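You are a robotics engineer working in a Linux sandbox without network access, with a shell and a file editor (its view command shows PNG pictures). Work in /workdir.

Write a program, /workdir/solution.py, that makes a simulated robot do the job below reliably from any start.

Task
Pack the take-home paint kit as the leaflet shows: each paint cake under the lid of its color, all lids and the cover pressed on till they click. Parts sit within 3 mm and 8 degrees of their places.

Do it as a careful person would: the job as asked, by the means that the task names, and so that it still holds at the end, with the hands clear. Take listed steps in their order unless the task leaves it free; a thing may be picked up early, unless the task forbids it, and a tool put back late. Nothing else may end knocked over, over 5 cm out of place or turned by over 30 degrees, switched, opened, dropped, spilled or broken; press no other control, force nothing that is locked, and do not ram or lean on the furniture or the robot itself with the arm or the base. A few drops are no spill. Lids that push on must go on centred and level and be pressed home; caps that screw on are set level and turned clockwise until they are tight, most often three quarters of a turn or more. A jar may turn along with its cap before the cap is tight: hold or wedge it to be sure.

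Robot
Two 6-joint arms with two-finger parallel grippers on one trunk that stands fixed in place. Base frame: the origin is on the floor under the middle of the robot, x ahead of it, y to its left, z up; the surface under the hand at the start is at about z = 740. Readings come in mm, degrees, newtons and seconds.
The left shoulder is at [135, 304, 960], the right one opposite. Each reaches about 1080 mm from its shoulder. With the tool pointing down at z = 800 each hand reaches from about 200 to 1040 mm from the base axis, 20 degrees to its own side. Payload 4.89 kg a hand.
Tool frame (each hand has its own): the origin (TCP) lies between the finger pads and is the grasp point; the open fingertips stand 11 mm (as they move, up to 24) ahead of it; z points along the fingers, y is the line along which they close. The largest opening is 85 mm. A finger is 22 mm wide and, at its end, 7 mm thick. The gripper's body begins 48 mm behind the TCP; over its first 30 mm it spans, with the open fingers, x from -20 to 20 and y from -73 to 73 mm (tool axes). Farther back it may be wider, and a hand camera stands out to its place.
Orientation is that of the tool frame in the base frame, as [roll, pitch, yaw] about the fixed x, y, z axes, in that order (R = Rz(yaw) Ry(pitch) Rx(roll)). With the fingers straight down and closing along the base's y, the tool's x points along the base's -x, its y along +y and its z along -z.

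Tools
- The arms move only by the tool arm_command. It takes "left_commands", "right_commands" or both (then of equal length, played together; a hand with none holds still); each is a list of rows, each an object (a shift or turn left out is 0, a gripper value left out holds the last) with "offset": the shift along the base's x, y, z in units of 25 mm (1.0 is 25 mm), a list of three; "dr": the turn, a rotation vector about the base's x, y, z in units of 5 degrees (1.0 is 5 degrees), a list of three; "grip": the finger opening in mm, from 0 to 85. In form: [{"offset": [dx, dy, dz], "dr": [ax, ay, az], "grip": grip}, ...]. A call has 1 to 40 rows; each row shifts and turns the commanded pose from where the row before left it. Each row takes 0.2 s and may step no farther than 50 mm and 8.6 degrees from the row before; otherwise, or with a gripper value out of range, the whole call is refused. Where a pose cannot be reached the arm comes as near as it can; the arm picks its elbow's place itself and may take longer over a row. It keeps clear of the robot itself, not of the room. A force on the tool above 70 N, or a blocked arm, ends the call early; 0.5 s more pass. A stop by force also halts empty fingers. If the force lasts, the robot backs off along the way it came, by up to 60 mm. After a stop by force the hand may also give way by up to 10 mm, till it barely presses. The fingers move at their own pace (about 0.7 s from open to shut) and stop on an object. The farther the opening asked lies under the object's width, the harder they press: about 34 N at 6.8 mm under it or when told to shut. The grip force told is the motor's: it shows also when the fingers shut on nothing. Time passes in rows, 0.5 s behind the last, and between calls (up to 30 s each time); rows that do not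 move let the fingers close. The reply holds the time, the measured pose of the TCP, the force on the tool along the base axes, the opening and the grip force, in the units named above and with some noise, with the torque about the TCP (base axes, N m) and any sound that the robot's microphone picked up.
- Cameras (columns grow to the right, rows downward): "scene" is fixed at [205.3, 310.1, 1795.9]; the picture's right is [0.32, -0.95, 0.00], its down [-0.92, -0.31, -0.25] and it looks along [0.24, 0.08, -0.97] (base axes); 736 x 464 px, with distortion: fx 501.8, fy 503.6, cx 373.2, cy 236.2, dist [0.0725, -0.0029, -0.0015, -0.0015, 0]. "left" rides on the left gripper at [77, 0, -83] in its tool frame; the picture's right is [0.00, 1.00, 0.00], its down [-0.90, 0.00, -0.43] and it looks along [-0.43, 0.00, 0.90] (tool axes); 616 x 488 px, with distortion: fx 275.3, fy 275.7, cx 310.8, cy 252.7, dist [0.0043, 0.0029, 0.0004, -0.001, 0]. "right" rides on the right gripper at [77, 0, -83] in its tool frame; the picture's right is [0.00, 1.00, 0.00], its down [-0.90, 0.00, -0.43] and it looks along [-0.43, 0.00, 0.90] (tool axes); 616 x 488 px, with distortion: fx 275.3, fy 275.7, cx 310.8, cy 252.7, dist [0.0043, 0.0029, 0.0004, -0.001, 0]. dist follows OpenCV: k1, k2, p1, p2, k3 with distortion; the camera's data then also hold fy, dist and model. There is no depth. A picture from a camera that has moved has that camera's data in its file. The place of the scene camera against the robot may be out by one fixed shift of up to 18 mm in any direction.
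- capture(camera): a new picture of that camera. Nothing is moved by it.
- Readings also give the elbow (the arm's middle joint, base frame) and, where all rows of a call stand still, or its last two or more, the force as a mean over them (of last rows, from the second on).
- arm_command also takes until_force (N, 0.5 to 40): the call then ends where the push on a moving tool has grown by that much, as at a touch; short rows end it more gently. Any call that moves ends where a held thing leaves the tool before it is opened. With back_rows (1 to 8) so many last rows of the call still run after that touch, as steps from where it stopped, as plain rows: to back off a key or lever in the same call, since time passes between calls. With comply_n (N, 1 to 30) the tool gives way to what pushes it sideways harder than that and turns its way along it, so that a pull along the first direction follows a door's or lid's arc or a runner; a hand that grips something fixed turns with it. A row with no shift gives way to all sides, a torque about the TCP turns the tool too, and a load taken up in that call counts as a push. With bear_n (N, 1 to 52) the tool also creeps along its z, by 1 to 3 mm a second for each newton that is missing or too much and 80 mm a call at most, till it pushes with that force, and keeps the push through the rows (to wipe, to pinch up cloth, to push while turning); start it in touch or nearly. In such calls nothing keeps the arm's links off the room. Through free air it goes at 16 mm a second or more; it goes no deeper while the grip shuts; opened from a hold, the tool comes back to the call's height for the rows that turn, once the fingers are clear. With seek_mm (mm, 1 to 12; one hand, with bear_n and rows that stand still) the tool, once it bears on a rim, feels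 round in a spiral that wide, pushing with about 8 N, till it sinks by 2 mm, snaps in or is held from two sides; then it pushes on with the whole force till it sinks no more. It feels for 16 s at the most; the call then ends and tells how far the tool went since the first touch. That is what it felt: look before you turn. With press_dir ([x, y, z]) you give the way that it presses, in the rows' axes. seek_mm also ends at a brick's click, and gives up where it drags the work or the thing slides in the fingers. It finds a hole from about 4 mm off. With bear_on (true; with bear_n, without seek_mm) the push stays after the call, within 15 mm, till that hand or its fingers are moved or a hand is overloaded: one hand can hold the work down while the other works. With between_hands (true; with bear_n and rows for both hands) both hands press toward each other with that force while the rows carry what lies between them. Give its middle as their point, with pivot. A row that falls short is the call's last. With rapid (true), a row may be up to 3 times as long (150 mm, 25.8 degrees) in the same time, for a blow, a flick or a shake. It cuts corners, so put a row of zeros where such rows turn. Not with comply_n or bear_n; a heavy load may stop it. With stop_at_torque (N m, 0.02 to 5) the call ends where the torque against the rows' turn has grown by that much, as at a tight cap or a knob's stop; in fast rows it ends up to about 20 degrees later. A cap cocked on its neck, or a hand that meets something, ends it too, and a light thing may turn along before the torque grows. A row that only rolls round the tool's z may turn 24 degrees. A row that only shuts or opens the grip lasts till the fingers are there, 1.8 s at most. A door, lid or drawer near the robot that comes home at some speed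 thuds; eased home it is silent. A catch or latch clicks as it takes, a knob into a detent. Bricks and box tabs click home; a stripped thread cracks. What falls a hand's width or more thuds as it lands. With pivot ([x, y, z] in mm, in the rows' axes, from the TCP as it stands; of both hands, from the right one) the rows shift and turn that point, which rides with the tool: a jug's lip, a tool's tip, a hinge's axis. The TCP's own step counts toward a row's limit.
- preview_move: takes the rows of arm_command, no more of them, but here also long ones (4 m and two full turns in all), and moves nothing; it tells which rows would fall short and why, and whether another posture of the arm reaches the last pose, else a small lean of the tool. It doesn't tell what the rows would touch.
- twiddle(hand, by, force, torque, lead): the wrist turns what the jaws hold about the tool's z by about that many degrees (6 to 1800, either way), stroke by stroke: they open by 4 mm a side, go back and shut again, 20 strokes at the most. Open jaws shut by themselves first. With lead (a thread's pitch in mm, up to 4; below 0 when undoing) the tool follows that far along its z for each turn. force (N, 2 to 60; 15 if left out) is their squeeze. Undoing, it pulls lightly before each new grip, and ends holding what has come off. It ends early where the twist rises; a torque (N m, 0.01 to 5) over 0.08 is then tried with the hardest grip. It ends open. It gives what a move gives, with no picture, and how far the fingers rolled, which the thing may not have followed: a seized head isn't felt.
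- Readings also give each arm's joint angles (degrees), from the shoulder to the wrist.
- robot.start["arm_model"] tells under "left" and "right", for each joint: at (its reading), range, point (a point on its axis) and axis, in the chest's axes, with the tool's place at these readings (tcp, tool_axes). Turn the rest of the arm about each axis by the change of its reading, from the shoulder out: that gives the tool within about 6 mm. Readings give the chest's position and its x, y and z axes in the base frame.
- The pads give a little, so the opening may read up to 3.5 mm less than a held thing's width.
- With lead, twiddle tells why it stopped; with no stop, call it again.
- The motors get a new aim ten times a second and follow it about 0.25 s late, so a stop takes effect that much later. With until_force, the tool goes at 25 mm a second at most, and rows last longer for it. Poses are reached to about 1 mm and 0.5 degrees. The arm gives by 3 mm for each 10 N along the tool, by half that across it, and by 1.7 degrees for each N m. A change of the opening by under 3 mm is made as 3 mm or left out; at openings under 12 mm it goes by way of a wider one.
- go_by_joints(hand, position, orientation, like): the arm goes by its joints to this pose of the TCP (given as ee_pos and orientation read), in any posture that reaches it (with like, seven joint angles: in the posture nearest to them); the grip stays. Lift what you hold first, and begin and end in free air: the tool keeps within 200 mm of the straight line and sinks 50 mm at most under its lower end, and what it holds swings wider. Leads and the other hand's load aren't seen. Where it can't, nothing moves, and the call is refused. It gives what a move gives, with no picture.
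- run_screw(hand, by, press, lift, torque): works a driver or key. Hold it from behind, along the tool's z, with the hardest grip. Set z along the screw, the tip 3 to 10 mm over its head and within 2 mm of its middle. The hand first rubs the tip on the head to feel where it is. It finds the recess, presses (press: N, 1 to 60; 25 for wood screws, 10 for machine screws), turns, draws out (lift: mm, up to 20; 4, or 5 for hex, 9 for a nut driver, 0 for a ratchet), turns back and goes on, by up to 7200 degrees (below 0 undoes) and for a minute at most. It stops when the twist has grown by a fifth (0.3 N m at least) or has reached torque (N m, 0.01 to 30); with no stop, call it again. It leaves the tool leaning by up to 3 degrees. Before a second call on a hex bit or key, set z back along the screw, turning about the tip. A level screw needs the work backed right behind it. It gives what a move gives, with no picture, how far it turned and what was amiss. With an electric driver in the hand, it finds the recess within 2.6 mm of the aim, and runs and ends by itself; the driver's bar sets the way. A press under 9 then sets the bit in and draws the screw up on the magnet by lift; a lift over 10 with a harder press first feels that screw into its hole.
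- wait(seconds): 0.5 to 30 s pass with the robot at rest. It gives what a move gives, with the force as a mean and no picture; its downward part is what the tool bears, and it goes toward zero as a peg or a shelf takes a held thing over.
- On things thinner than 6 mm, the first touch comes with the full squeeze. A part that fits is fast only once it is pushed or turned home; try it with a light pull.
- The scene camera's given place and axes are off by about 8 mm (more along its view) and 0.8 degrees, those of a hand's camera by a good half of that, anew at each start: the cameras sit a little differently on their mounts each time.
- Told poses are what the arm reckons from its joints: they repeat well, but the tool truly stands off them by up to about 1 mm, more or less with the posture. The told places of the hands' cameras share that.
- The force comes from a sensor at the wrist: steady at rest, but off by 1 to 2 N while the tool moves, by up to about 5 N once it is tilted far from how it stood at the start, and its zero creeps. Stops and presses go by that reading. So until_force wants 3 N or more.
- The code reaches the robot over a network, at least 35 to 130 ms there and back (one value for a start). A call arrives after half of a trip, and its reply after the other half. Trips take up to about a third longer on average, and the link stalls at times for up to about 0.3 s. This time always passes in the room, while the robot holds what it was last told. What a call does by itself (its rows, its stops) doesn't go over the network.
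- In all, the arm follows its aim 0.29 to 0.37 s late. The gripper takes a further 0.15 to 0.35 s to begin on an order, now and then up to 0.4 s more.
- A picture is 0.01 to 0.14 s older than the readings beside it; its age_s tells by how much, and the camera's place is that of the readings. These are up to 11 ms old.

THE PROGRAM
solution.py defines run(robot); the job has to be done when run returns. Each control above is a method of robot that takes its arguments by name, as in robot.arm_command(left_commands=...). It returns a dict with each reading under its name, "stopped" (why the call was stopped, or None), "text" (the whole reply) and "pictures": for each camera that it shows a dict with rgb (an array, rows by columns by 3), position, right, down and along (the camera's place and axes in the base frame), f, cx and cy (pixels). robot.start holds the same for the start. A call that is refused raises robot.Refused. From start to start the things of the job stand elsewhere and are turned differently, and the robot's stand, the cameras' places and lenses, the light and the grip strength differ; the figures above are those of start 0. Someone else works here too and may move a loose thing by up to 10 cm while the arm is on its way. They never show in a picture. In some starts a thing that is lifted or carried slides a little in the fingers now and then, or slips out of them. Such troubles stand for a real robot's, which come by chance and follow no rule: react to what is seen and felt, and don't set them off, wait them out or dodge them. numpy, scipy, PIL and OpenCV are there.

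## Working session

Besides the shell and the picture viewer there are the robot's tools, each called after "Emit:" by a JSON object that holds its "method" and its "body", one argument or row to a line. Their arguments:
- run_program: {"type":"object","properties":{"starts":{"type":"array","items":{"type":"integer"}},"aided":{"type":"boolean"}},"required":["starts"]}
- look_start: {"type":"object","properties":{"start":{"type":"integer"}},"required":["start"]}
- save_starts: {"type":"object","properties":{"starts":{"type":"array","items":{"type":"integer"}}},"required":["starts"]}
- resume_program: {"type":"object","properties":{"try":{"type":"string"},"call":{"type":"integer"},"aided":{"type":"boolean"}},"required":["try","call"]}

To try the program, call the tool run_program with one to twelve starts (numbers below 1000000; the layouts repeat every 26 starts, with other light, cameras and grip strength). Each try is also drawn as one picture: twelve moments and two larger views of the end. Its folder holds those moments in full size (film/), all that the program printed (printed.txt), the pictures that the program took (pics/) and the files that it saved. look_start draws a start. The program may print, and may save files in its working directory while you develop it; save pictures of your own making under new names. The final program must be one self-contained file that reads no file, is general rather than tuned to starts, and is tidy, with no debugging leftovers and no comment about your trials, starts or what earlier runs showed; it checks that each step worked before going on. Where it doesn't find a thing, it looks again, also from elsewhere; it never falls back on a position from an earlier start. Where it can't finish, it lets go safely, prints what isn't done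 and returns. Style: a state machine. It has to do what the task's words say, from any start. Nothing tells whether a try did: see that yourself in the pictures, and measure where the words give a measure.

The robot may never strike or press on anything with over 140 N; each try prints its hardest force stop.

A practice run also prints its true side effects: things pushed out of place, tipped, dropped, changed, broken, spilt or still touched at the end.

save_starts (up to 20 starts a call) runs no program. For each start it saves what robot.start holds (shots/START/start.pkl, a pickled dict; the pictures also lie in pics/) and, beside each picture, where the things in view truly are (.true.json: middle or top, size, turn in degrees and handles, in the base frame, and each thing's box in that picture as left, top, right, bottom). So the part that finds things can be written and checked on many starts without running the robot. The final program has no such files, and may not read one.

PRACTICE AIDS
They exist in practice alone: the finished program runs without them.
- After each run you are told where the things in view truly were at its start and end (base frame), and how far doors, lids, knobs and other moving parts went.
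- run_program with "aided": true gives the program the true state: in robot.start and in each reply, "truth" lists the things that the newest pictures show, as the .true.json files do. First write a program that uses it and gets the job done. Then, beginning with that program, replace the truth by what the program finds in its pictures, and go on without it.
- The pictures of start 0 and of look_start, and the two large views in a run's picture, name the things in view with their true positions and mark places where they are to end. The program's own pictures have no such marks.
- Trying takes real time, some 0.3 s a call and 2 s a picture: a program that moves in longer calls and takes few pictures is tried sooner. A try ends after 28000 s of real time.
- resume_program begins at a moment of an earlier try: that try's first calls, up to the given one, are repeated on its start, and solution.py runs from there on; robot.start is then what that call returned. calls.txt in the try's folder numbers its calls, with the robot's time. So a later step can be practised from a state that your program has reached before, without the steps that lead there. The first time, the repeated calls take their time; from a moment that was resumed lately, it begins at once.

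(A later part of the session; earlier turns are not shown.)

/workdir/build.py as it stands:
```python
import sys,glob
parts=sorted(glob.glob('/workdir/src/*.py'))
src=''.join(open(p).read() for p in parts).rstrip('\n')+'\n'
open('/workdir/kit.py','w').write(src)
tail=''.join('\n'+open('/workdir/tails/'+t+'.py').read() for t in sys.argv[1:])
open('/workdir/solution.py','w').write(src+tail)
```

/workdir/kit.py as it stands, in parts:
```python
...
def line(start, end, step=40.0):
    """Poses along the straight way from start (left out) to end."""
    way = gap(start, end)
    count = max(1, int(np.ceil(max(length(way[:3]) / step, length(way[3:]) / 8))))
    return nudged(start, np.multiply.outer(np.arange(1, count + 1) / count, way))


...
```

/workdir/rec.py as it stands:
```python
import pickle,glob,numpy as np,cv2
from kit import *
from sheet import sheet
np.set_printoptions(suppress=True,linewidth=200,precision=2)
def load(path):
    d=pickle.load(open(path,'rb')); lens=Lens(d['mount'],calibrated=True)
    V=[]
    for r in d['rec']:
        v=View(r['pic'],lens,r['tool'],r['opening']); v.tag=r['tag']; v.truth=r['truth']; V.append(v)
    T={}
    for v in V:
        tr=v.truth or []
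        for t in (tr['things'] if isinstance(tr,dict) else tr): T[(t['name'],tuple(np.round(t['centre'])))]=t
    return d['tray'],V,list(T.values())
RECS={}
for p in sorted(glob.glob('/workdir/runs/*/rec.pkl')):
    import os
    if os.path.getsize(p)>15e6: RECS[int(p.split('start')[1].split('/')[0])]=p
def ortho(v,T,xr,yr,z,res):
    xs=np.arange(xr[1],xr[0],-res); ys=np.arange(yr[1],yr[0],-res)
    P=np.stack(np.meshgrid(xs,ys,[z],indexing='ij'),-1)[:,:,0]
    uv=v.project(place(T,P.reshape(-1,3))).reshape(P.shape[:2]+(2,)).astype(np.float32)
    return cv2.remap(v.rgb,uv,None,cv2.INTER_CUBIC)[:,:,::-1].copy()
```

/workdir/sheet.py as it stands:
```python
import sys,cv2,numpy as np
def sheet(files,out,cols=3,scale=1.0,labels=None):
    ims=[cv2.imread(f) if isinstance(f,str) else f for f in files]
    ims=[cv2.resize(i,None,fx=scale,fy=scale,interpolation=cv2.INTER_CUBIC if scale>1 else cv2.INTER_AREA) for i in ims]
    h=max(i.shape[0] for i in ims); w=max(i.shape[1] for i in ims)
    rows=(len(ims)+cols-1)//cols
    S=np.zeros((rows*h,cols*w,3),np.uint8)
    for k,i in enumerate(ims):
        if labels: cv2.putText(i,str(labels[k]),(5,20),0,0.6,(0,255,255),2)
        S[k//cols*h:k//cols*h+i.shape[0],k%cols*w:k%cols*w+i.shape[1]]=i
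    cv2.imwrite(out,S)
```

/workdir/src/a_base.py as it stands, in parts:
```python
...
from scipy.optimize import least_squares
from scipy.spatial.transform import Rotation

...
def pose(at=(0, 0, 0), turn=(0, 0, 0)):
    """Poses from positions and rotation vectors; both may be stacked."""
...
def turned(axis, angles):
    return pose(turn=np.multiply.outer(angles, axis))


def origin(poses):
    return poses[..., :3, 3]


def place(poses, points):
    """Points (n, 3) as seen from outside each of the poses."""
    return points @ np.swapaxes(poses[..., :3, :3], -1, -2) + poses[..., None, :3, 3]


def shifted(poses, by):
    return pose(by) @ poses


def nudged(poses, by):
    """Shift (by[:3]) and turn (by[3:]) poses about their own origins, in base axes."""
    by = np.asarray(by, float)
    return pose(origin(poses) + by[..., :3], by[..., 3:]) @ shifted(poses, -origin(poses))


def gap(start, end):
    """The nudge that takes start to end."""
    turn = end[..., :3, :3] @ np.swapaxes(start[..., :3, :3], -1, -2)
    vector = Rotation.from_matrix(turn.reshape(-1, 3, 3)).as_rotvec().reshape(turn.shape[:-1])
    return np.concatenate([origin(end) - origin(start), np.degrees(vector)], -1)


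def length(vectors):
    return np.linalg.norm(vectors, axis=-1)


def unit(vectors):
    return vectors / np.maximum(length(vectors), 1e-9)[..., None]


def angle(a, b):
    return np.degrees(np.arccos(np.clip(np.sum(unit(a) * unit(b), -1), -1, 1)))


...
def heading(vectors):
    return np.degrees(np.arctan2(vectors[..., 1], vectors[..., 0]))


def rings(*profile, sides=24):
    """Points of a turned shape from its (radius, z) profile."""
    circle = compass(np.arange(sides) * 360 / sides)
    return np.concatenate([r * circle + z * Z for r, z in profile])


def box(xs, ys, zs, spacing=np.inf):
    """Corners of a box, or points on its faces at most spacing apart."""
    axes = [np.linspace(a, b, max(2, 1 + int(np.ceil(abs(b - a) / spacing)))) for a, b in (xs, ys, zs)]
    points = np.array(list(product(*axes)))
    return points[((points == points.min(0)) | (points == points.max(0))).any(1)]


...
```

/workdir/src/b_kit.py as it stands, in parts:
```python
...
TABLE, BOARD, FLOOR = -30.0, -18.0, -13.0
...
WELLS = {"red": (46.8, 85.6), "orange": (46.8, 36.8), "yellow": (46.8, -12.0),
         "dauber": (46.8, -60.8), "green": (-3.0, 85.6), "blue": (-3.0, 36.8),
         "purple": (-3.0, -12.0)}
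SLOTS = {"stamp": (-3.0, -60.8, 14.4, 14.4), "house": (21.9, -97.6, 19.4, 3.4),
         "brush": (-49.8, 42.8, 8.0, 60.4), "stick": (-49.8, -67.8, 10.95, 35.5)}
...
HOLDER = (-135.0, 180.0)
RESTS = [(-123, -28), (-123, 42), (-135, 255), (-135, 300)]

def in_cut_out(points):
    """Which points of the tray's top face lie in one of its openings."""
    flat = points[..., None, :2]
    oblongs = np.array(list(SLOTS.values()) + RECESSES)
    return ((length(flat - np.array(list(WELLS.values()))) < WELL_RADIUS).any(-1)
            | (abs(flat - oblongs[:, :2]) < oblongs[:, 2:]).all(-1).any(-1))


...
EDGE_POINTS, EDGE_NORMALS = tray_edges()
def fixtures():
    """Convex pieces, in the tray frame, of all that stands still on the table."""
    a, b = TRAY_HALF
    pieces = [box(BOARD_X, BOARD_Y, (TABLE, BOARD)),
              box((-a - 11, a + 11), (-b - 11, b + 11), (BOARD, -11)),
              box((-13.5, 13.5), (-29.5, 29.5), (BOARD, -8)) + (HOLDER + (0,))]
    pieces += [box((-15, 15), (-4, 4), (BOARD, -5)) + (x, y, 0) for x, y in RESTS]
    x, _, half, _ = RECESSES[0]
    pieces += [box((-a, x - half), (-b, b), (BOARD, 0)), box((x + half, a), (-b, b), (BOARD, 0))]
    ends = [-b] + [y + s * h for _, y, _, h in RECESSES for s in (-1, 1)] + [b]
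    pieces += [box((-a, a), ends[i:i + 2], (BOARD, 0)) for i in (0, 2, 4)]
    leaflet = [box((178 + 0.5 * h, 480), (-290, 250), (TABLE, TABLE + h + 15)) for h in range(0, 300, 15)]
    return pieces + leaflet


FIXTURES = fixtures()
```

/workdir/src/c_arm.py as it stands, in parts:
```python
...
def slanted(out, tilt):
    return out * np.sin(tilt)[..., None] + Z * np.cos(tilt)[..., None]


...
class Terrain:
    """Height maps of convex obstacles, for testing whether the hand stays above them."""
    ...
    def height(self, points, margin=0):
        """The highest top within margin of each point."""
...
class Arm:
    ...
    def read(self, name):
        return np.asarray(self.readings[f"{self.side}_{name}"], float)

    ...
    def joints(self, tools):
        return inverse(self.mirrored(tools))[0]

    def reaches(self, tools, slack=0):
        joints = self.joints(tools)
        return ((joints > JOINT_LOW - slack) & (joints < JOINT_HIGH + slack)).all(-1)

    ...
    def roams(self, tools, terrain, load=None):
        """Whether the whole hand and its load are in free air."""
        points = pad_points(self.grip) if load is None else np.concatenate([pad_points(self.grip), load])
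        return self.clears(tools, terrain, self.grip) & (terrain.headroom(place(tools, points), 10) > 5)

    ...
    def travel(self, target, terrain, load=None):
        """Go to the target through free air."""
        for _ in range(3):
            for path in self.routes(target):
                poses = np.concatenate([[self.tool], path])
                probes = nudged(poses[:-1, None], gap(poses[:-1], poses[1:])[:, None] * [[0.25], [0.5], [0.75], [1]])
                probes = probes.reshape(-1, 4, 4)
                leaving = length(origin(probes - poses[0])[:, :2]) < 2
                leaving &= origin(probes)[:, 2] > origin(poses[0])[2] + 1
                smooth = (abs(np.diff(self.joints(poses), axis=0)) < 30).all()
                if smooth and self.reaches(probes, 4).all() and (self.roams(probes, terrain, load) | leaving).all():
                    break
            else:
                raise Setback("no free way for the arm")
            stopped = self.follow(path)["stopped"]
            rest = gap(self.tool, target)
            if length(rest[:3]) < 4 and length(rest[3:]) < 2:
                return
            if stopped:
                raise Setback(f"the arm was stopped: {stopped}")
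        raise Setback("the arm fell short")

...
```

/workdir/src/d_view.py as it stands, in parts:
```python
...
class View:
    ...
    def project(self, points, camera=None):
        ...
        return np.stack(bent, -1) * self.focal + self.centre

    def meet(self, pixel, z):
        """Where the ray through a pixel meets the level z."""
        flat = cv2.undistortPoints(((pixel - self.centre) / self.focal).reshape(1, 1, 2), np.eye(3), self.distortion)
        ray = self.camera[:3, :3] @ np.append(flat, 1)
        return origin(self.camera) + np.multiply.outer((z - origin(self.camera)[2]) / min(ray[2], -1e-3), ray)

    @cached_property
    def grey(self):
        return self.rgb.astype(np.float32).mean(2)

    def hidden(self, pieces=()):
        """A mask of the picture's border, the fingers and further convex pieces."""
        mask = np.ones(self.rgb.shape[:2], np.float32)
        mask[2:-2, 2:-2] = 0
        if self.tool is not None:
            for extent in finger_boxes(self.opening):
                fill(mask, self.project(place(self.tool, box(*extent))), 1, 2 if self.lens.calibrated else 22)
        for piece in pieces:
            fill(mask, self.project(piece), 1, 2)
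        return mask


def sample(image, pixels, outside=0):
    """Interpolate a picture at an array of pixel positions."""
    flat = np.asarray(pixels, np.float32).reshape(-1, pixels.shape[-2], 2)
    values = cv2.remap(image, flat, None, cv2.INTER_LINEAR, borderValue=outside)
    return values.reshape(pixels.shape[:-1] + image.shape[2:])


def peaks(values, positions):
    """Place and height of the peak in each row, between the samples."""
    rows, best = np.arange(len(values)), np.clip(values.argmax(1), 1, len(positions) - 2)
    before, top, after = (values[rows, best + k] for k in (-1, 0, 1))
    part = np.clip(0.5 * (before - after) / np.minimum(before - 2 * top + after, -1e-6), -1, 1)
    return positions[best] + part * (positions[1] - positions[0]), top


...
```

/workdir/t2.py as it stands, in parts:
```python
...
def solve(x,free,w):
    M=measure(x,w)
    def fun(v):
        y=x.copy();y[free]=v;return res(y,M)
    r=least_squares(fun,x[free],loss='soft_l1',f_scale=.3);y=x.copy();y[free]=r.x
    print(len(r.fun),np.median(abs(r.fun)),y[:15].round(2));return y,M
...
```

```bash
cd /workdir && python - <<'E'
s=open('src/a_base.py').read()
s=s.replace("from scipy.spatial.transform","from scipy.spatial import ConvexHull\nfrom scipy.spatial.transform")
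s=s.replace('''def origin(poses):''','''def swung(start, end):
    """The shortest turn that takes one direction to another."""
    return turned(unit(np.cross(start, end) + 1e-7 * Y), angle(start, end))


def origin(poses):''')
open('src/a_base.py','w').write(s)
s=open('src/b_kit.py').read()
s=s.replace('''    leaflet = [box((178 + 0.5 * h, 480), (-290, 250), (TABLE, TABLE + h + 15)) for h in range(0, 300, 15)]
    return pieces + leaflet


FIXTURES = fixtures()
''','''    return pieces


def leaflet_stand(half_width):
    """Steps that enclose the leaning leaflet, seen from the middle of its foot."""
    return [box((h * np.tan(np.radians(LEAFLET_LEAN)) - 2, 320), (-half_width, half_width), (0, h + 10))
            for h in range(0, 280, 10)]


FIXTURES = fixtures()


# ------------------------------------------------------------------- the parts

# Hue, its tolerance, and the least and most saturation after white balance.
COLOURS = {"red": (1, 8, 0.42, 2), "orange": (22, 6, 0.5, 2), "yellow": (48, 7, 0.48, 2),
           "green": (132, 20, 0.28, 2), "teal": (186, 10, 0.42, 2), "blue": (220, 9, 0.44, 2),
           "purple": (264, 14, 0.32, 2), "pink": (330, 13, 0.3, 2), "wood": (35, 5, 0.24, 0.62),
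           "brown": (24, 8, 0.25, 0.62), "white": (0, 180, -1, 0.09)}


class Piece:
    """A convex piece of a part; one without a colour is not looked for."""

    def __init__(self, colour, points, clear=False):
        self.colour, self.points, self.clear = colour, points, clear
        self.planes = np.unique(ConvexHull(points).equations.round(4), axis=0)

    def hides(self, points, eye):
        """Which points lie behind this piece as seen from the eye."""
        outside = points @ self.planes[:, :3].T + self.planes[:, 3] + 0.15
        rate = (eye - points) @ self.planes[:, :3].T + 1e-9
        crossing = -outside / rate
        return np.where(rate < 0, crossing, 0).max(1).clip(0) < np.where(rate > 0, crossing, 1).min(1)


@dataclass(eq=False)
class Part:
    """A part of the kit.  Its frame's z is its axis of symmetry."""
    name: str
    pieces: list
    goal: np.ndarray  # its place, in the tray frame
    stances: list  # the directions of its frame that can point up when it rests
    fold: int = 0  # how many turns about z look alike; 0 if it is round
    at: np.ndarray = None  # where it was last seen, in the base frame

    @cached_property
    def points(self):
        return np.concatenate([piece.points for piece in self.pieces])

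    def hulls(self, at):
        return [place(at, piece.points) for piece in self.pieces]

    def depth(self, at):
        """How far the part reaches below its origin."""
        return -(self.points @ at[2, :3]).min()


def kit():
    """The parts in the order of the leaflet."""
    def home(xy, z, turn=(0, 0, 0)):
        return pose((xy[0], xy[1], z), turn)

    paints = ["yellow", "orange", "red", "purple", "blue", "green"]
    parts = [Part(f"{paint} cake", [Piece(paint, rings((15, -14), (16, -13), (16, 13), (15.3, 14)))],
                  home(WELLS[paint], FLOOR + 14), [Z, X]) for paint in paints]
    parts += [Part(f"{paint} lid", [Piece(paint, rings((18.5, -5), (18.5, 4), (17.5, 5)))],
                   home(WELLS[paint], FLOOR + 26.5), [Z, X]) for paint in paints[3:] + paints[:3]]
    gable = np.array([(x, y, z) for x, z in [(-19, -20), (19, -20), (-19, 6), (19, 6), (0, 20)] for y in (-3, 3)])
    petals = [Piece("pink", rings((4, 16), (4, 16.3), sides=8) + 5.6 * way) for way in (X, Y, -X, -Y)]
    return parts + [
        Part("house", [Piece("wood", gable)], home(SLOTS["house"], FLOOR + 20), [Z, Y], fold=2),
        Part("stamp", [Piece("wood", box((-14, 14), (-14, 14), (-13, 16))),
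                       Piece("red", box((-14, 14), (-14, 14), (-16, -13)))] + petals,
             home(SLOTS["stamp"], FLOOR + 16), [Z, X, -Z], fold=4),
        Part("dauber", [Piece("wood", rings((16, -5), (16, 0))), Piece("yellow", rings((16, -19.5), (16, -5))),
                        Piece("wood", rings((7.5, 0), (7.5, 17), (5, 19.5)))],
             home(WELLS["dauber"], FLOOR + 19.5), [Z, X, -Z]),
        Part("stick", [Piece("pink", rings((10.5, -35), (10.5, 13))), Piece("white", rings((10.5, 13), (10.5, 35)))],
             home(SLOTS["stick"], FLOOR + 10.5, 90 * X), [X, Z, -Z]),
        Part("brush", [Piece("teal", rings((6, -60), (7.5, -57), (7.5, 20))), Piece(None, rings((7.5, 20), (7.5, 40))),
                       Piece("brown", rings((7, 40), (7, 48), (3, 60)))],
             home(SLOTS["brush"], FLOOR + 7.5, 90 * X), [X]),
        Part("cover", [Piece("teal", box((-33, 33), (-7, 7), (-9, 9))),
                       Piece(None, box((-114.5, 114.5), (-76.5, 76.5), (-57, -9)), clear=True)],
             home((0, 0), 45, 90 * Z), [Z], fold=2)]
''').replace("RESTS = [","LEAFLET_LEAN, LEAFLET_HALF = 30.0, 213.0\nRESTS = [")
open('src/b_kit.py','w').write(s)
s=open('src/c_arm.py').read()
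s=s.replace('''                leaving = length(origin(probes - poses[0])[:, :2]) < 2
                leaving &= origin(probes)[:, 2] > origin(poses[0])[2] + 1
                smooth = (abs(np.diff(self.joints(poses), axis=0)) < 30).all()
                if smooth and self.reaches(probes, 4).all() and (self.roams(probes, terrain, load) | leaving).all():
                    break
''','''                free = self.roams(probes, terrain, load)
                way = origin(probes - poses[0])
                leaving = (length(way[:, :2]) < 0.55 * way[:, 2] + 1) & (np.cumsum(free) == 0)
                smooth = (abs(np.diff(self.joints(poses), axis=0)) < 30).all()
                if smooth and self.reaches(probes, 4).all() and (free | leaving).all():
                    break
''')
open('src/c_arm.py','w').write(s)
E
cat > src/e_fit.py <<'E'

# ----------------------------------------------------------- finding the parts

def likeness(colours, name):
    """How much white-balanced colours (rows, columns, 3) look like a named one, from 0 to 1."""
    hue, saturation, value = np.moveaxis(cv2.cvtColor(colours.astype(np.float32), cv2.COLOR_RGB2HSV), -1, 0)
    middle, tolerance, least, most = COLOURS[name]
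    ramps = [(tolerance + 4 - abs((hue - middle + 180) % 360 - 180)) / 5, (saturation - least) / 0.1 + 0.5,
             (most - saturation) / 0.06 + 0.5, (value - (110 if name == "white" else 28)) / 15]
    return np.clip(ramps, 0, 1).prod(0)


def outline(view, part, piece, at):
    """Visible points of a piece's outline, in the base frame, and its outward normals in the picture."""
    pixels = view.project(place(at, piece.points)).astype(np.float32)
    ring = cv2.convexHull(pixels, returnPoints=False).ravel()
    sides = pixels[np.roll(ring, -1)] - pixels[ring]
    run = np.cumsum(length(sides))
    count = int(np.clip(run[-1] / 3, 4, 64))
    marks = (np.arange(count) + 0.5) * run[-1] / count
    side = np.searchsorted(run, marks)
    share = ((run[side] - marks) / length(sides[side]))[:, None]
    points = share * piece.points[ring[side]] + (1 - share) * piece.points[np.roll(ring, -1)[side]]
    eye = (origin(view.camera) - origin(at)) @ at[:3, :3]
    seen = np.ones(count, bool)
    for other in part.pieces:
        if other is not piece and not other.clear and other.solid:
            seen &= ~other.hides(points, eye)
    return place(at, points[seen]), unit(sides[side[seen]][:, ::-1] * (1, -1))


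def part_marks(view, part, at, reach, hidden):
    """For points on a part's outline: how its pose moves them, where the edge lies, how clear it is."""
    found = [np.zeros((0, 8))]
    steps = np.arange(-reach - 2, reach + 2.1, 0.5)
    for piece in part.pieces:
        points, normals = outline(view, part, piece, at) if piece.colour else ((), ())
        if not len(points):
            continue
        pixels = view.project(points[:, None] + np.vstack([np.zeros(3), 0.1 * np.eye(3)]))
        slopes = np.sum((pixels[:, 1:] - pixels[:, :1]) * normals[:, None], -1) * 10
        probes = pixels[:, :1] + steps[:, None] * normals[:, None]
        colours = sample(view.balanced, probes)
        alike = likeness(colours, piece.colour)
        change = length(colours[:, 6:-2] - colours[:, 2:-6]) / 50
        gate = alike[:, :-8] * (1 - 0.85 * alike[:, 8:])
        nearness = 1 - 0.3 * (steps[4:-4] / reach) ** 2
        rough, clarity = peaks(np.minimum(change, 0.7 + 0.3 * np.sqrt(change)) * gate * nearness, steps[4:-4])
        offset, _ = peaks(change * (abs(steps[4:-4] - rough[:, None]) < 1.3), steps[4:-4])
        marks = np.column_stack([slopes, np.radians(np.cross(points - origin(at), slopes)), offset, clarity.clip(0, 1)])
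        found.append(marks[sample(hidden, probes[:, abs(steps) <= 2], 1).max(1) < 0.5])
    return np.concatenate(found)


def fit_part(part, sights, start, doubt, reaches):
    """Refine a part's pose on (view, hidden mask) pairs; returns it and the share of the outline that agrees.

    doubt tells how far the start may be off: six spreads or their covariance.
    """
    doubt = np.asarray(doubt, float)
    trust = np.diag(doubt**-2) if doubt.ndim == 1 else np.linalg.inv(doubt)
    at = start
    for reach in reaches:
        marks = np.concatenate([part_marks(view, part, at, reach, hidden) for view, hidden in sights])
        slopes, offsets, clarity = marks[:, :6], marks[:, 6], marks[:, 7]
        step, drift = np.zeros(6), gap(start, at)
        for scale in np.geomspace(reach, reach / 4, 5):
            weighted = slopes.T * clarity / (1 + ((slopes @ step - offsets) / scale) ** 2)
            step = np.linalg.solve(weighted @ slopes + trust, weighted @ offsets - trust @ drift)
        at = nudged(at, step)
    agree = np.minimum(1, 3 * clarity) * np.exp(-((slopes @ step - offsets) / 1.0) ** 2)
    return at, agree.sum() / (len(agree) + 8)


def stances(part):
    """Turns in which a part may be found: at rest, or leaning on an edge."""
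    found = []
    for up in part.stances:
        upright = abs(up[2]) > 0.5
        span = 360 / (part.fold or 360) if upright else 360
        found += [turned(Z, yaw) @ swung(up, Z) for yaw in np.arange(0, span, 15 if part.long else 30)]
    if not part.long:
        spins = (0, 30, 60) if part.fold else (0,)
        found += [turned(Z, yaw) @ turned(X, 32) @ turned(Z, spin) for yaw in range(0, 360, 60) for spin in spins]
    return found


class Survey:
    """Pictures of the table, searched for parts."""

    CELL = 3.0

    def __init__(self, views, tray, leaflet, known=()):
        self.tray = tray
        self.ground = Terrain([place(tray, piece) for piece in FIXTURES])
        blinds = [np.concatenate(leaflet)] + list(known)
        self.sights = [(view, view.hidden(known)) for view in views]
        xs, ys = np.arange(-275, 260, self.CELL), np.arange(-560, 560, self.CELL)
        grid = np.stack(np.meshgrid(xs, ys, [0.0], indexing="ij"), -1)[:, :, 0]
        self.cells = place(tray, grid)
        self.cells[..., 2] = cv2.GaussianBlur(self.ground.height(self.cells), None, 4) + 12
        self.colours, weights = [], []
        for view in views:
            pixels = view.project(self.cells)
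            self.colours.append(sample(view.balanced, pixels))
            weights.append(self.merit(view, view.hidden(blinds), self.cells, pixels))
        self.weights = np.array(weights) / (np.sum(weights, 0) + 0.01)
        self.maps = {}

    @staticmethod
    def merit(view, hidden, points, pixels):
        """How well a picture shows the points: the nearer and steeper, the better."""
        rays = origin(view.camera) - points
        return (sample(hidden, pixels, 1) < 0.5) * (300 / length(rays).clip(170)) ** 2 * unit(rays)[..., 2].clip(0) ** 2

    def votes(self, colour, spread):
        if colour not in self.maps:
            self.maps[colour] = sum(w * likeness(c, colour) for w, c in zip(self.weights, self.colours))
        return cv2.GaussianBlur(self.maps[colour], None, spread / self.CELL)

    def spots(self, part):
        """Places whose colours suit a part, best first."""
        main, *others = dict.fromkeys(piece.colour for piece in part.pieces if piece.colour)
        votes = self.votes(main, 16 if part.long else 8)
        if main == "wood" and others:
            votes = votes * np.minimum(1, 0.25 + 12 * sum(self.votes(colour, 14) for colour in others))
        tops = np.argwhere((votes == cv2.dilate(votes, np.ones((7, 7)))) & (votes > 0.08))
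        return [self.cells[i, j] for i, j in sorted(tops, key=lambda top: -votes[tuple(top)])]

    def best_sights(self, point, count=4):
        around = point + box((-12, 12), (-12, 12), (0, 0))
        merits = [self.merit(view, hidden, around, view.project(around)).min() for view, hidden in self.sights]
        return [self.sights[i] for i in np.argsort(merits)[::-1][:count] if merits[i] > 0.1 * max(merits)]

    def locate(self, part, taken):
        """The best (pose, agreement) for a part, away from the points in taken."""
        best = (None, 0)
        free = [spot for spot in self.spots(part) if all(length((spot - point)[:2]) > 16 for point in taken)]
        for spot in free[:5]:
            sights = self.best_sights(spot)
            if not sights:
                continue
            fits = []
            for turn in stances(part):
                middle = turn[:3, :3] @ part.pieces[0].points.mean(0) * part.long
                start = shifted(turn, (spot - middle) * (1, 1, 0) + (spot[2] - 12 + part.depth(turn)) * Z)
                fits.append(fit_part(part, sights[:3], start, (6, 6, 4, 12, 12, 12), (7, 4)))
            for at, _ in sorted(fits, key=lambda fit: -fit[1])[:3]:
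                fit = fit_part(part, sights, at, (9, 9, 9, 30, 30, 30), (5, 3, 2, 2))
                best = max(best, fit, key=lambda fit: fit[1])
            if best[1] > 0.75:
                break
        return best

E
python - <<'E'
s=open('/workdir/src/b_kit.py').read()
s=s.replace('''        self.planes = np.unique''','''        self.solid = np.ptp(points, axis=0).min() > 1
        self.planes = np.unique''')
s=s.replace('''    def hulls(self, at):''','''    @cached_property
    def long(self):
        return np.ptp(self.points, axis=0).max() > 60

    def hulls(self, at):''')
open('/workdir/src/b_kit.py','w').write(s)
s=open('/workdir/src/d_view.py').read()
s=s.replace('''    def hidden(self, pieces=()):''','''    @cached_property
    def balanced(self):
        return cv2.GaussianBlur(self.rgb * self.lens.gain.astype(np.float32), None, 0.6)

    def hidden(self, pieces=()):''')
s+='''
def white_balance(views, tray):
    """Channel gains that make the tray's shaded and unclipped whites neutral."""
    inside = place(tray, EDGE_POINTS + 3 * EDGE_NORMALS * in_cut_out(EDGE_POINTS + EDGE_NORMALS)[:, None])
    colours = np.concatenate([sample(view.rgb, view.project(inside)) for view in views]).astype(float)
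    colours = colours[(colours.min(1) > 80) & (colours.max(1) < 200) & (colours.min(1) > 0.65 * colours.max(1))]
    return np.median(colours[:, 1:2] / colours, 0)


def spot_leaflet(views, tray):
    """The pose of the leaflet's foot, from where its white paper borders the table."""
    up = slanted(X, np.radians(LEAFLET_LEAN))
    sides = [(s * LEAFLET_HALF * Y + h * up, -s * Y) for s in (-1, 1) for h in range(10, 130, 8)]
    foot = [(y * Y, up) for y in np.linspace(-0.95, 0.95, 30) * LEAFLET_HALF]
    border, inward = np.moveaxis(np.array(sides + foot), 1, 0)
    probes = np.concatenate([border + 5 * inward, border - 5 * inward])
    maps = [(view, cv2.blur(likeness(view.balanced, "white"), (3, 3)) - 0.5, view.hidden()) for view in views]
    best = np.array([185.0, 0, 0])
    for spans, steps in (((56, 140, 12), (8, 10, 2)), ((6, 8, 1.5), (2, 2, 0.5))):
        options = best + np.array(list(product(*(np.arange(-a, a + 0.1, b) for a, b in zip(spans, steps)))))
        feet = tray @ pose(options * (1, 1, 0) + TABLE * Z, options * Z)
        score = 0
        for view, white, hidden in maps:
            pixels = view.project(place(feet, probes))
            inside, outside = np.split(sample(white, pixels) * (sample(hidden, pixels, 1) < 0.5), 2, axis=1)
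            score = score + (inside - outside).sum(1)
        best = options[score.argmax()]
    return feet[score.argmax()]

'''
open('/workdir/src/d_view.py','w').write(s)
E
cd /workdir; python build.py; cat > t6.py <<'E'
from rec import *
import sys,time
def draw(v,part,at,im):
    for p in part.pieces:
        if p.colour:
            P,n=outline(v,part,p,at)
            for u in v.project(P): cv2.circle(im,tuple(np.round(u*2+.5).astype(int)),1,(255,255,255),-1)
def tname(p): return p.name.split()[-1]
if __name__=='__main__':
  for s in map(int,sys.argv[1:]):
    tray,V,T=load(RECS[s]); V[0].lens.gain=white_balance(V[1:9],tray)
    t0=time.time(); foot=spot_leaflet([V[-1]],tray); f=np.linalg.inv(tray)@foot; t1=time.time()
    S=Survey(V[:-1],tray,[place(foot,p) for p in leaflet_stand(LEAFLET_HALF)])
    print(s,V[0].lens.gain,origin(f),heading(f[:3,0]).round(1),round(t1-t0,1),round(time.time()-t1,1))
    taken=[]; o=[]
    for p in kit():
        t0=time.time(); at,sc=S.locate(p,taken)
        if at is None: o.append(p.name+' NONE'); continue
        if sc>.6: taken.append(origin(at))
        c=origin(at)-(24*Z if p.name=='cover' else 0)
        tt=min([t for t in T if tname(p) in t['name']],key=lambda t:length(c-t['centre']),default=None)
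        tilt=angle(at[:3,2],Z); e=c-tt['centre'] if tt else np.zeros(3)
        o.append('%-12s %.2f [%5.1f %5.1f %5.1f] %3d/%3d %.1fs'%(p.name,sc,*e,tilt,tt['tilt'] if tt else -1,time.time()-t0))
    for i in range(0,18,3): print('  '+' | '.join(o[i:i+3]))
E
python t6.py 0 5
```

```text
0 [0.96 1.   1.11] [199. -14. -30.] -3.5 0.1 0.2
  yellow cake  0.90 [  1.4   0.2  -0.7]   0/  0 0.2s | orange cake  0.82 [  1.4   0.5  -2.6]  32/ 30 0.1s | red cake     0.87 [  1.7   0.1  -1.8]   0/  0 0.1s
  purple cake  0.83 [  1.7   0.2  -2.5]   1/  0 0.1s | blue cake    0.75 [  1.6  -0.2  -2.0]   1/  0 0.2s | green cake   0.77 [  2.2   0.6  -2.6]  89/ 90 0.2s
  purple lid   0.84 [ 92.6 -43.3  -6.0]  26/  0 0.1s | blue lid     0.69 [  1.4   0.0  -1.8]   2/  0 0.1s | green lid    0.57 [ -0.1   0.0  -2.4]  20/  0 0.1s
  yellow lid   0.79 [  1.2   0.6  -1.0]   0/  0 0.1s | orange lid   0.55 [  1.3  -0.4   1.8]  18/  0 0.2s | red lid      0.86 [  1.5   0.0  -2.2]  28/ 28 0.1s
  house        0.32 [-130.0  51.0 -19.7]  86/  0 0.7s | stamp        0.29 [ -7.7   2.0   0.7]  64/ 90 3.3s | dauber       0.51 [  1.3  -0.5  -1.2]  12/  0 1.3s
  stick        0.80 [  1.2   0.6  -1.3]  89/  0 0.2s | brush        0.51 [-35.4   9.4  -1.0]  90/  0 0.7s | cover        0.32 [  0.0   0.0   0.0]   5/ -1 0.2s
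5 [1.   1.   1.01] [187. -84. -30.] -8.5 0.1 0.2
  yellow cake  0.86 [ -0.3  -0.2   1.8]   0/  0 0.2s | orange cake  0.82 [ -0.6   0.1   0.4]   2/  0 0.1s | red cake     0.84 [  0.1  -0.2   0.3]   0/  0 0.1s
  purple cake  0.76 [ -0.2  -0.6  -0.0]  92/ 90 0.2s | blue cake    0.80 [ -0.2   0.5   1.8]   1/  0 0.2s | green cake   0.69 [ -1.0   0.2   0.3]   3/  0 0.2s
  purple lid   0.79 [ 30.4  93.2  -2.3]  31/  0 0.1s | blue lid     0.74 [ -0.5   0.3   1.0]   0/  0 0.1s | green lid    0.74 [ -1.0  -0.7   1.3]   1/  0 0.1s
  yellow lid   0.81 [ -0.7  -0.5   1.1]  26/ 26 0.1s | orange lid   0.60 [ -1.1   1.3   2.9]  20/  0 0.1s | red lid      0.73 [ -0.4   0.3   0.7]   5/  0 0.1s
  house        0.30 [-169.6  27.7 -38.0] 114/  0 0.8s | stamp        0.61 [ -0.1   0.4   0.1]   1/  0 3.2s | dauber       0.58 [ -1.6  -1.2  -0.2]  39/ 31 1.3s
  stick        0.80 [ -0.7   0.6   1.7]  90/  0 0.2s | brush        0.66 [ -0.4  -0.1   0.6]  89/  0 0.7s | cover        0.51 [  0.0   0.0   0.0]  28/ -1 0.2s
```

```bash
cd /workdir; cat > t7.py <<'E'
from rec import *
import sys
def crop(v,part,at,size,px=310,draws=True):
    c=origin(at); uv=v.project(c[None])[0]; k=px/(size*275/((c-origin(v.camera))@v.camera[:3,2]))
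    M=np.array([[k,0,px/2-k*uv[0]],[0,k,px/2-k*uv[1]]]); im=cv2.warpAffine(v.rgb[:,:,::-1],M,(px,px),flags=cv2.INTER_CUBIC)
    im=(255*(im/255.)**.75).astype(np.uint8)
    for p in part.pieces:
        if p.clear: 
            Q=v.project(place(at,p.points))*k+M[:,2]
            for i in range(8):
                for j in range(i):
                    if (p.points[i]!=p.points[j]).sum()==1: cv2.line(im,tuple(Q[i].astype(int)),tuple(Q[j].astype(int)),(0,0,255),1)
            continue
        P,n=outline(v,part,p,at)
        for u in v.project(P): cv2.circle(im,tuple(np.round(u*k+M[:,2]).astype(int)),1,(255,255,255),-1)
    return im
def flat_cases(name,starts):
    K={p.name:p for p in kit()}
    for s in starts:
        tray,V,T=load(RECS[s]); V[0].lens.gain=white_balance(V[1:9],tray)
        for t in T:
            if name in t['name'] and t['tilt']==0:
                c=np.array(t['centre'])+(origin(tray)[2]-770)*Z
                at=pose(c,t['yaw']*Z)
                if name in('brush','stick'): at=at@turned(Y,90)
                if name=='cover': at=shifted(at,24*Z)
                W=[v for v in V[:-1] if sample(v.hidden(),v.project(origin(at)+box((-20,20),(-20,20),(0,0))),1).max()<.5]
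                W.sort(key=lambda v:length(origin(v.camera)-c)); W=W[:5]
                cands=[p for n,p in K.items() if name in n]
                fits=[(fit_part(p,[(v,v.hidden()) for v in W],at,(2,2,.1,.01,.01,3),(4,3,2,2)),p) for p in cands]
                (at,sc),p=max(fits,key=lambda f:f[0][1])
                yield s,p,at,sc,W
if __name__=='__main__':
    I=[]
    for name,size in(('lid',55),('dauber',60),('stamp',60),('house',70),('brush',135),('cover',100)):
        L=list(flat_cases(name,[1,3,6,9,10] if name!='lid' else [1,3])); L.sort(key=lambda c:length(origin(c[4][0].camera)-origin(c[2])))
        print(name,[round(c[3],2) for c in L])
        n=0
        for s,p,at,sc,W in L[:2]:
            for v in (W+W)[:3]: I.append(crop(v,p,at,size))
    sheet(I,'v/a.png',6)
E
python t7.py
```

```text
lid [np.float64(0.76), np.float64(0.72), np.float64(0.59), np.float64(0.81), np.float64(0.74), np.float64(0.59), np.float64(0.59), np.float64(0.58), np.float64(0.68), np.float64(0.68)]
dauber [np.float64(0.47), np.float64(0.45), np.float64(0.48), np.float64(0.49), np.float64(0.44)]
stamp [np.float64(0.58), np.float64(0.57), np.float64(0.54), np.float64(0.54)]
house [np.float64(0.26), np.float64(0.24), np.float64(0.2), np.float64(0.18), np.float64(0.24)]
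brush [np.float64(0.69), np.float64(0.74), np.float64(0.55)]
cover []
```

View /workdir/v/a.png

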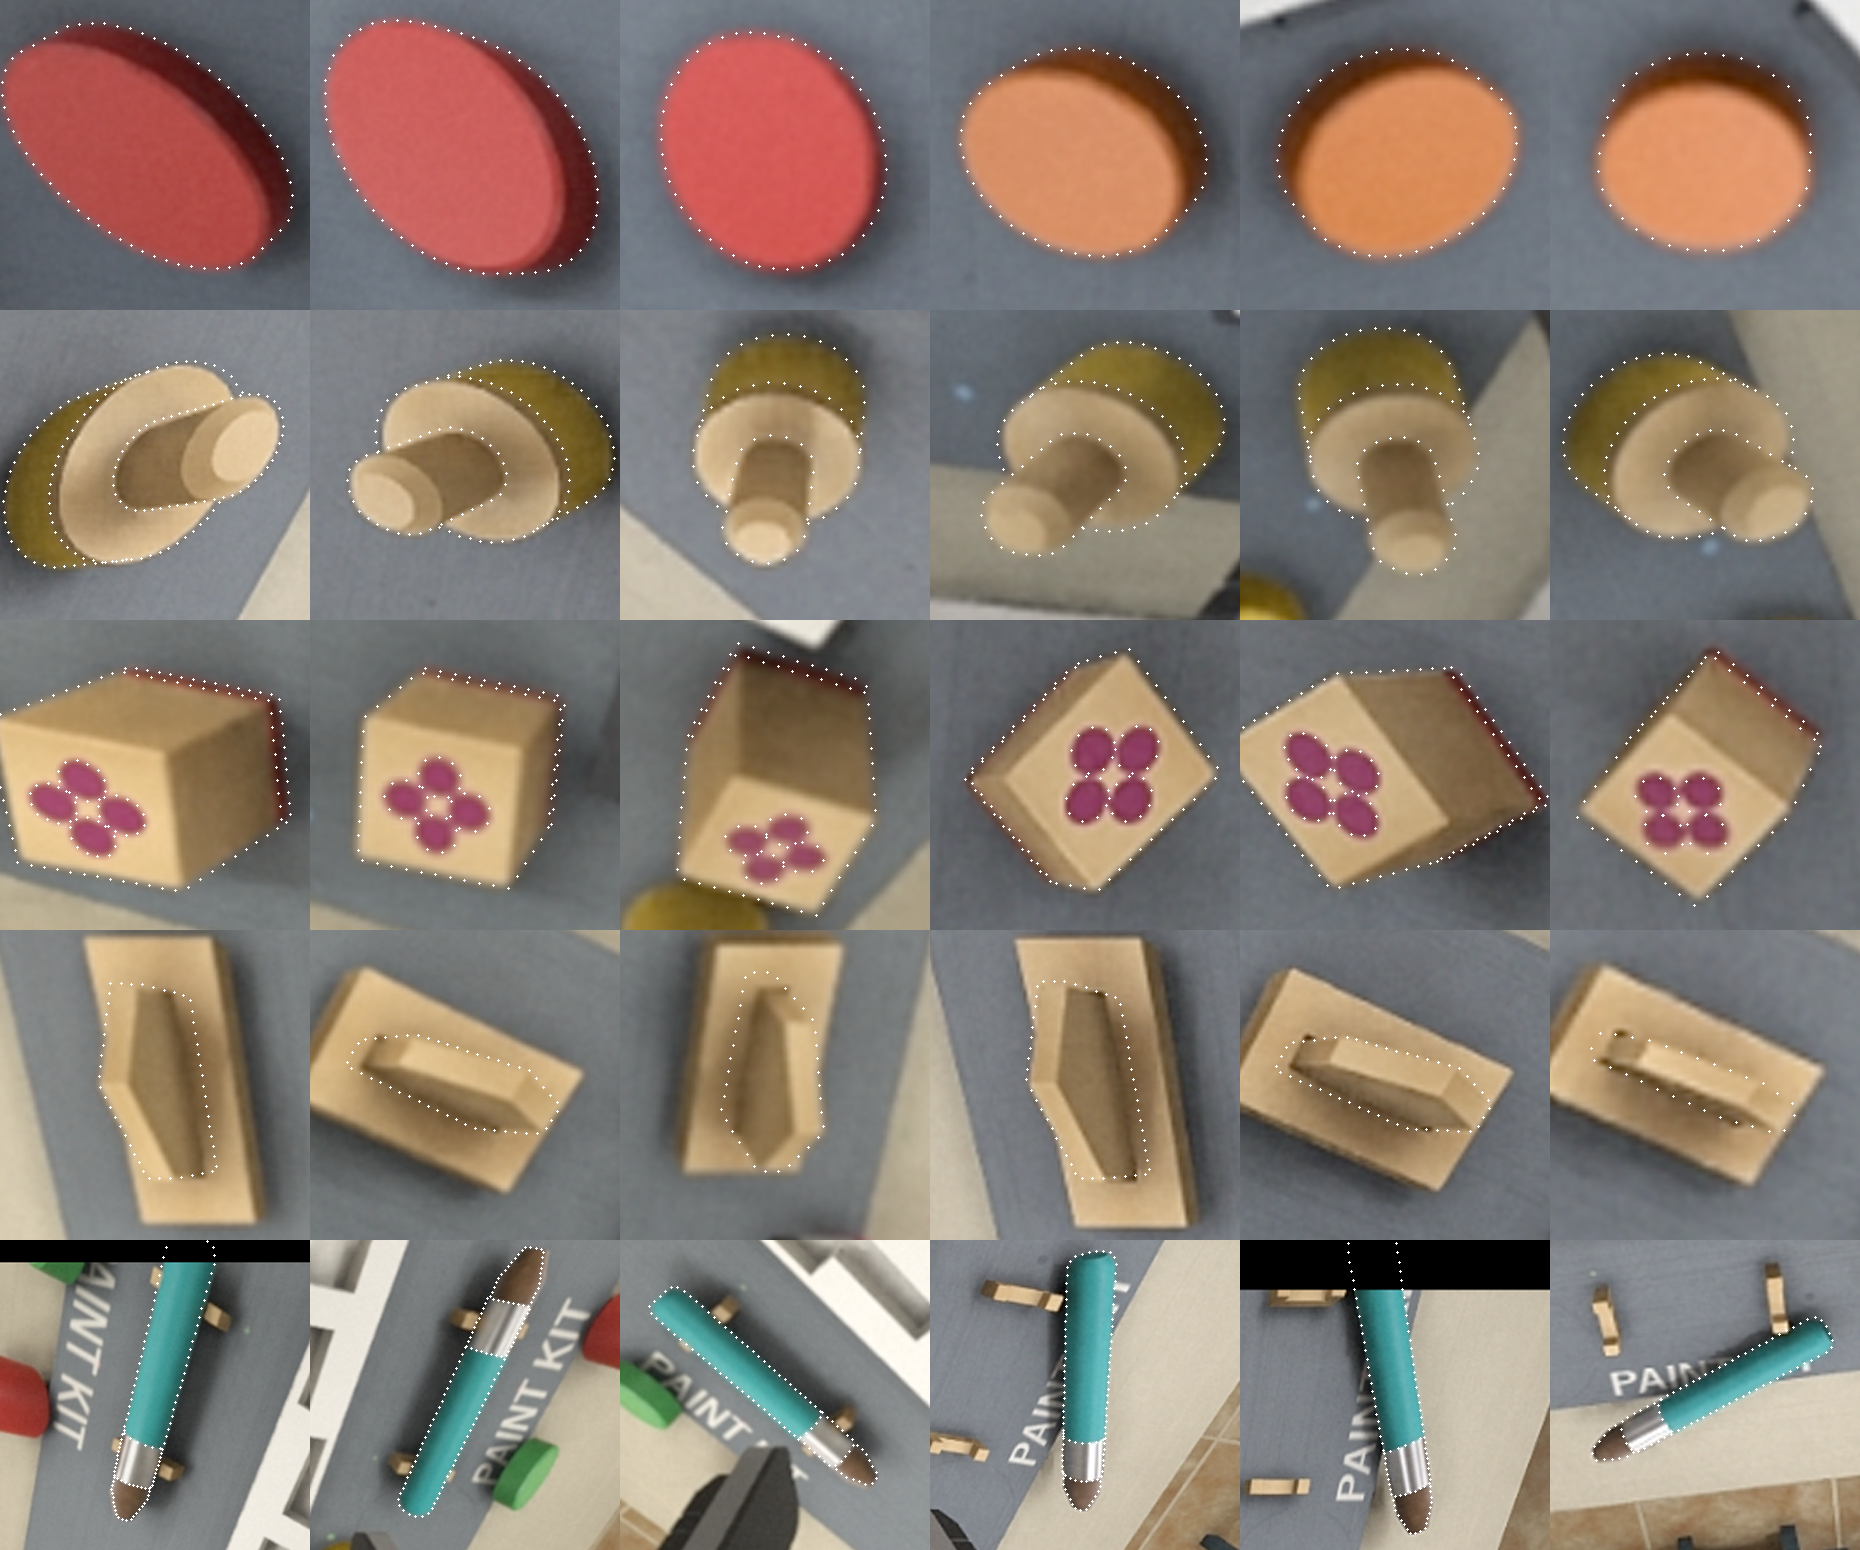

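```bash
cd /workdir; python - <<'E'
s=open('/workdir/src/e_fit.py').read()
s=s.replace('''def likeness(colours, name):''','''def likeness(colours, name, slack=0):''')
s=s.replace("(tolerance + 4 - abs","(tolerance + slack + 4 - abs")
s=s.replace("(most - saturation) / 0.06","(most + slack / 40 - saturation) / 0.06")
a=s.index("        alike = likeness(colours, piece.colour)"); b=s.index("        marks = np.column_stack")
s=s[:a]+'''        alike = likeness(colours, piece.colour, SLACK)
        total = colours.sum(-1, keepdims=True) + SOFT
        shade = np.concatenate([colours / total, LUM * np.log(total)], -1)
        change = length(shade[:, 6:-2] - shade[:, 2:-6]) / UNIT
        gate = np.maximum(alike[:, :-8], alike[:, 1:-7]) * (1 - 0.85 * alike[:, 8:])
        nearness = 1 - 0.3 * (steps[4:-4] / reach) ** 2
        rough, clarity = peaks(np.minimum(change, 0.7 + 0.3 * np.sqrt(change)) * gate * nearness, steps[4:-4])
        offset, _ = peaks(change * (abs(steps[4:-4] - rough[:, None]) < 1.3), steps[4:-4])
'''+s[b:]
s=s.replace("def outline(","SLACK, SOFT, LUM, UNIT = 4, 60, 0.05, 0.08\n\n\ndef outline(")
open('/workdir/src/e_fit.py','w').write(s)
s=open('/workdir/src/b_kit.py').read()
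s=s.replace("rings((16, -5), (16, 0))), Piece(\"yellow\", rings((16, -19.5), (16, -5)))","rings((15.5, -5), (15.5, -0.5))), Piece(\"yellow\", rings((16, -19.5), (16, -5)))")
open('/workdir/src/b_kit.py','w').write(s)
E
python build.py; cat > t8.py <<'E'
from t7 import *
import kit as K
C={n:list(flat_cases(n,[1,3,6,9,10,14])) for n in('lid','cake','stamp','dauber')}
for L in C.values():
    for i,(s,p,at,sc,W) in enumerate(L): L[i]=(s,p,at,[(v,v.hidden()) for v in W[:4]])
for prm in [(4,60,.05,.08),(4,200,.05,.06),(4,500,.03,.04),(4,30,.0,.08),(4,200,.15,.08),(7,60,.05,.08),(0,60,.05,.08)]:
    K.SLACK,K.SOFT,K.LUM,K.UNIT=prm; o=[]
    for n,L in C.items():
        r=[];off=[]
        for s,p,at,S in L:
            a,sc=fit_part(p,S,at,(9,9,9,30,30,30),(5,3,2,2)); r.append((sc,angle(a[:3,2],Z),abs(origin(a)-origin(at))[2]))
            m=np.concatenate([part_marks(v,p,at,2,h) for v,h in S]); off.append(m[m[:,7]>.3,6])
        r=np.array(r); off=np.concatenate(off)
        o.append('%s sc %.2f/%.2f tilt %.1f/%.1f dz %.1f off %.2f±%.2f'%(n,r[:,0].mean(),r[:,0].min(),np.median(r[:,1]),r[:,1].max(),np.median(r[:,2]),np.median(off),np.median(abs(off-np.median(off)))))
    print(prm,*o,sep='\n   ')
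E
python t8.py
```

```text
(4, 60, 0.05, 0.08)
   lid sc 0.76/0.65 tilt 2.0/8.1 dz 0.5 off 0.13±0.38
   cake sc 0.74/0.62 tilt 2.0/5.9 dz 0.7 off -0.19±0.43
   stamp sc 0.60/0.56 tilt 1.2/2.3 dz 0.4 off -0.21±0.45
   dauber sc 0.51/0.46 tilt 0.7/2.5 dz 1.0 off 0.15±0.50
(4, 200, 0.05, 0.06)
   lid sc 0.79/0.61 tilt 1.7/3.9 dz 0.5 off -0.02±0.33
   cake sc 0.79/0.65 tilt 1.4/5.5 dz 0.7 off -0.18±0.34
   stamp sc 0.63/0.60 tilt 0.4/0.5 dz 0.5 off -0.30±0.36
   dauber sc 0.55/0.51 tilt 0.7/2.6 dz 0.8 off -0.05±0.45
(4, 500, 0.03, 0.04)
   lid sc 0.78/0.61 tilt 0.9/3.9 dz 0.6 off -0.15±0.35
   cake sc 0.79/0.65 tilt 1.1/4.9 dz 0.7 off -0.18±0.33
   stamp sc 0.64/0.60 tilt 0.9/1.0 dz 0.4 off -0.37±0.35
   dauber sc 0.55/0.53 tilt 0.9/2.6 dz 0.8 off -0.15±0.42
(4, 30, 0.0, 0.08)
   lid sc 0.74/0.63 tilt 2.3/8.8 dz 0.5 off 0.17±0.41
   cake sc 0.72/0.60 tilt 2.4/6.2 dz 0.7 off -0.20±0.47
   stamp sc 0.57/0.52 tilt 1.3/3.3 dz 0.6 off -0.18±0.52
   dauber sc 0.49/0.45 tilt 0.9/2.3 dz 1.2 off 0.25±0.54
(4, 200, 0.15, 0.08)
   lid sc 0.79/0.60 tilt 1.5/5.3 dz 0.4 off -0.05±0.33
   cake sc 0.79/0.64 tilt 1.2/5.5 dz 0.7 off -0.18±0.34
   stamp sc 0.63/0.60 tilt 0.4/0.7 dz 0.3 off -0.33±0.35
   dauber sc 0.54/0.50 tilt 0.8/2.6 dz 0.9 off -0.09±0.44
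(7, 60, 0.05, 0.08)
   lid sc 0.76/0.65 tilt 1.9/8.1 dz 0.5 off 0.13±0.38
   cake sc 0.74/0.62 tilt 2.0/5.9 dz 0.7 off -0.19±0.43
   stamp sc 0.60/0.57 tilt 1.3/2.3 dz 0.5 off -0.19±0.46
   dauber sc 0.47/0.42 tilt 0.9/2.4 dz 0.8 off 0.21±0.53
(0, 60, 0.05, 0.08)
   lid sc 0.76/0.65 tilt 1.9/8.1 dz 0.5 off 0.13±0.38
   cake sc 0.74/0.62 tilt 2.0/5.9 dz 0.7 off -0.19±0.43
   stamp sc 0.60/0.55 tilt 0.8/2.3 dz 0.3 off -0.25±0.43
   dauber sc 0.50/0.47 tilt 0.8/2.1 dz 1.1 off 0.07±0.52
```

```bash
cd /workdir; sed -i 's/SLACK, SOFT, LUM, UNIT = 4, 60, 0.05, 0.08/SLACK, SOFT, LUM, UNIT = 3, 300, 0.1, 0.055/' src/e_fit.py; python build.py; cat > t9.py <<'E'
from t7 import *
import kit as K
def tune(name,make,x0,starts=(1,3,6,9,10,14,0,2,4,7,8),step=.5):
    L=[(p,at,[(v,v.hidden()) for v in W[:3]]) for s,p,at,sc,W in flat_cases(name,starts)]
    L.sort(key=lambda c:length(origin(c[2][0][0].camera)-origin(c[1]))); L=L[:12]
    def f(x):
        r=0
        for p,at,S in L:
            q=Part('',make(x,p.pieces[0].colour),None,[])
            r+=fit_part(q,S,at,(2,2,.3,.3,.3,3),(2,2))[1]
        return r/len(L)
    x=np.array(x0,float); b=f(x); b0=b
    for st in(2*step,step,step/2):
        for i in range(len(x)):
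            for d in(st,-st):
                while 1:
                    y=x.copy(); y[i]+=d; v=f(y)
                    if v>b+2e-4: x,b=y,v
                    else: break
    print(name,len(L),round(b0,3),round(b,3),x,flush=True)
tune('cake',lambda x,c:[Piece(c,rings((x[0]-x[1],-14),(x[0],-14+abs(x[1])),(x[0],x[3]-abs(x[2])),(x[0]-x[2],x[3])))],[16,1,.7,14],step=.25)
tune('lid',lambda x,c:[Piece(c,rings((x[0],-5),(x[0],x[2]-abs(x[1])),(x[0]-x[1],x[2])))],[18.5,1,5],step=.25)
tune('dauber',lambda x,c:[Piece('wood',rings((x[0],x[1]),(x[0],x[2]))),Piece('yellow',rings((x[3]-x[7],-19.5),(x[3],-17.5),(x[3],x[1]))),Piece('wood',rings((x[4],x[2]),(x[4],x[5]),(x[6],19.5)))],[15.5,-5,-.5,16,7.5,17,5,.5])
tune('brush',lambda x,c:[Piece('teal',rings((x[0],-60),(x[6],x[1]),(x[6],x[2]))),Piece(None,rings((7.5,x[2]),(7.5,x[3]))),Piece('brown',rings((x[4],x[3]),(x[4],x[7]),(x[5],60)))],[6,-57,20,40,7,3,7.5,48])
tune('stick',lambda x,c:[Piece('pink',rings((x[0]-x[3],-35),(x[0],-33.5),(x[0],x[1]))),Piece('white',rings((x[2],x[1]),(x[2],33.5),(x[2]-x[4],35)))],[10.5,13,10.5,.5,.5])
tune('stamp',lambda x,c:[Piece('wood',box((-x[0],x[0]),(-x[0],x[0]),(x[1],x[5]))),Piece('red',box((-x[2],x[2]),(-x[2],x[2]),(-16,x[1])))]+[Piece("pink", rings((x[3], x[5]), (x[3], x[5]+.3), sides=8) + x[4] * way) for way in (X, Y, -X, -Y)],[14,-13,14,4,5.6,16],step=.25)
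E
timeout 560 python t9.py
```

```text
cake 12 0.732 0.787 [16.    1.5   1.57 14.  ]
lid 12 0.829 0.83 [18.5   1.12  5.  ]
dauber 11 0.518 0.58 [15.75 -3.    0.   16.    7.25 17.    5.25  1.5 ]
brush 8 0.686 0.748 [  4.5  -55.5   19.5   40.25   6.     3.     7.5   51.5 ]
stick 9 0.784 0.808 [10.75 13.   10.75  1.5   0.25]
stamp 8 0.627 0.773 [ 13.62 -13.5   11.62   3.62   5.85  15.75]
```

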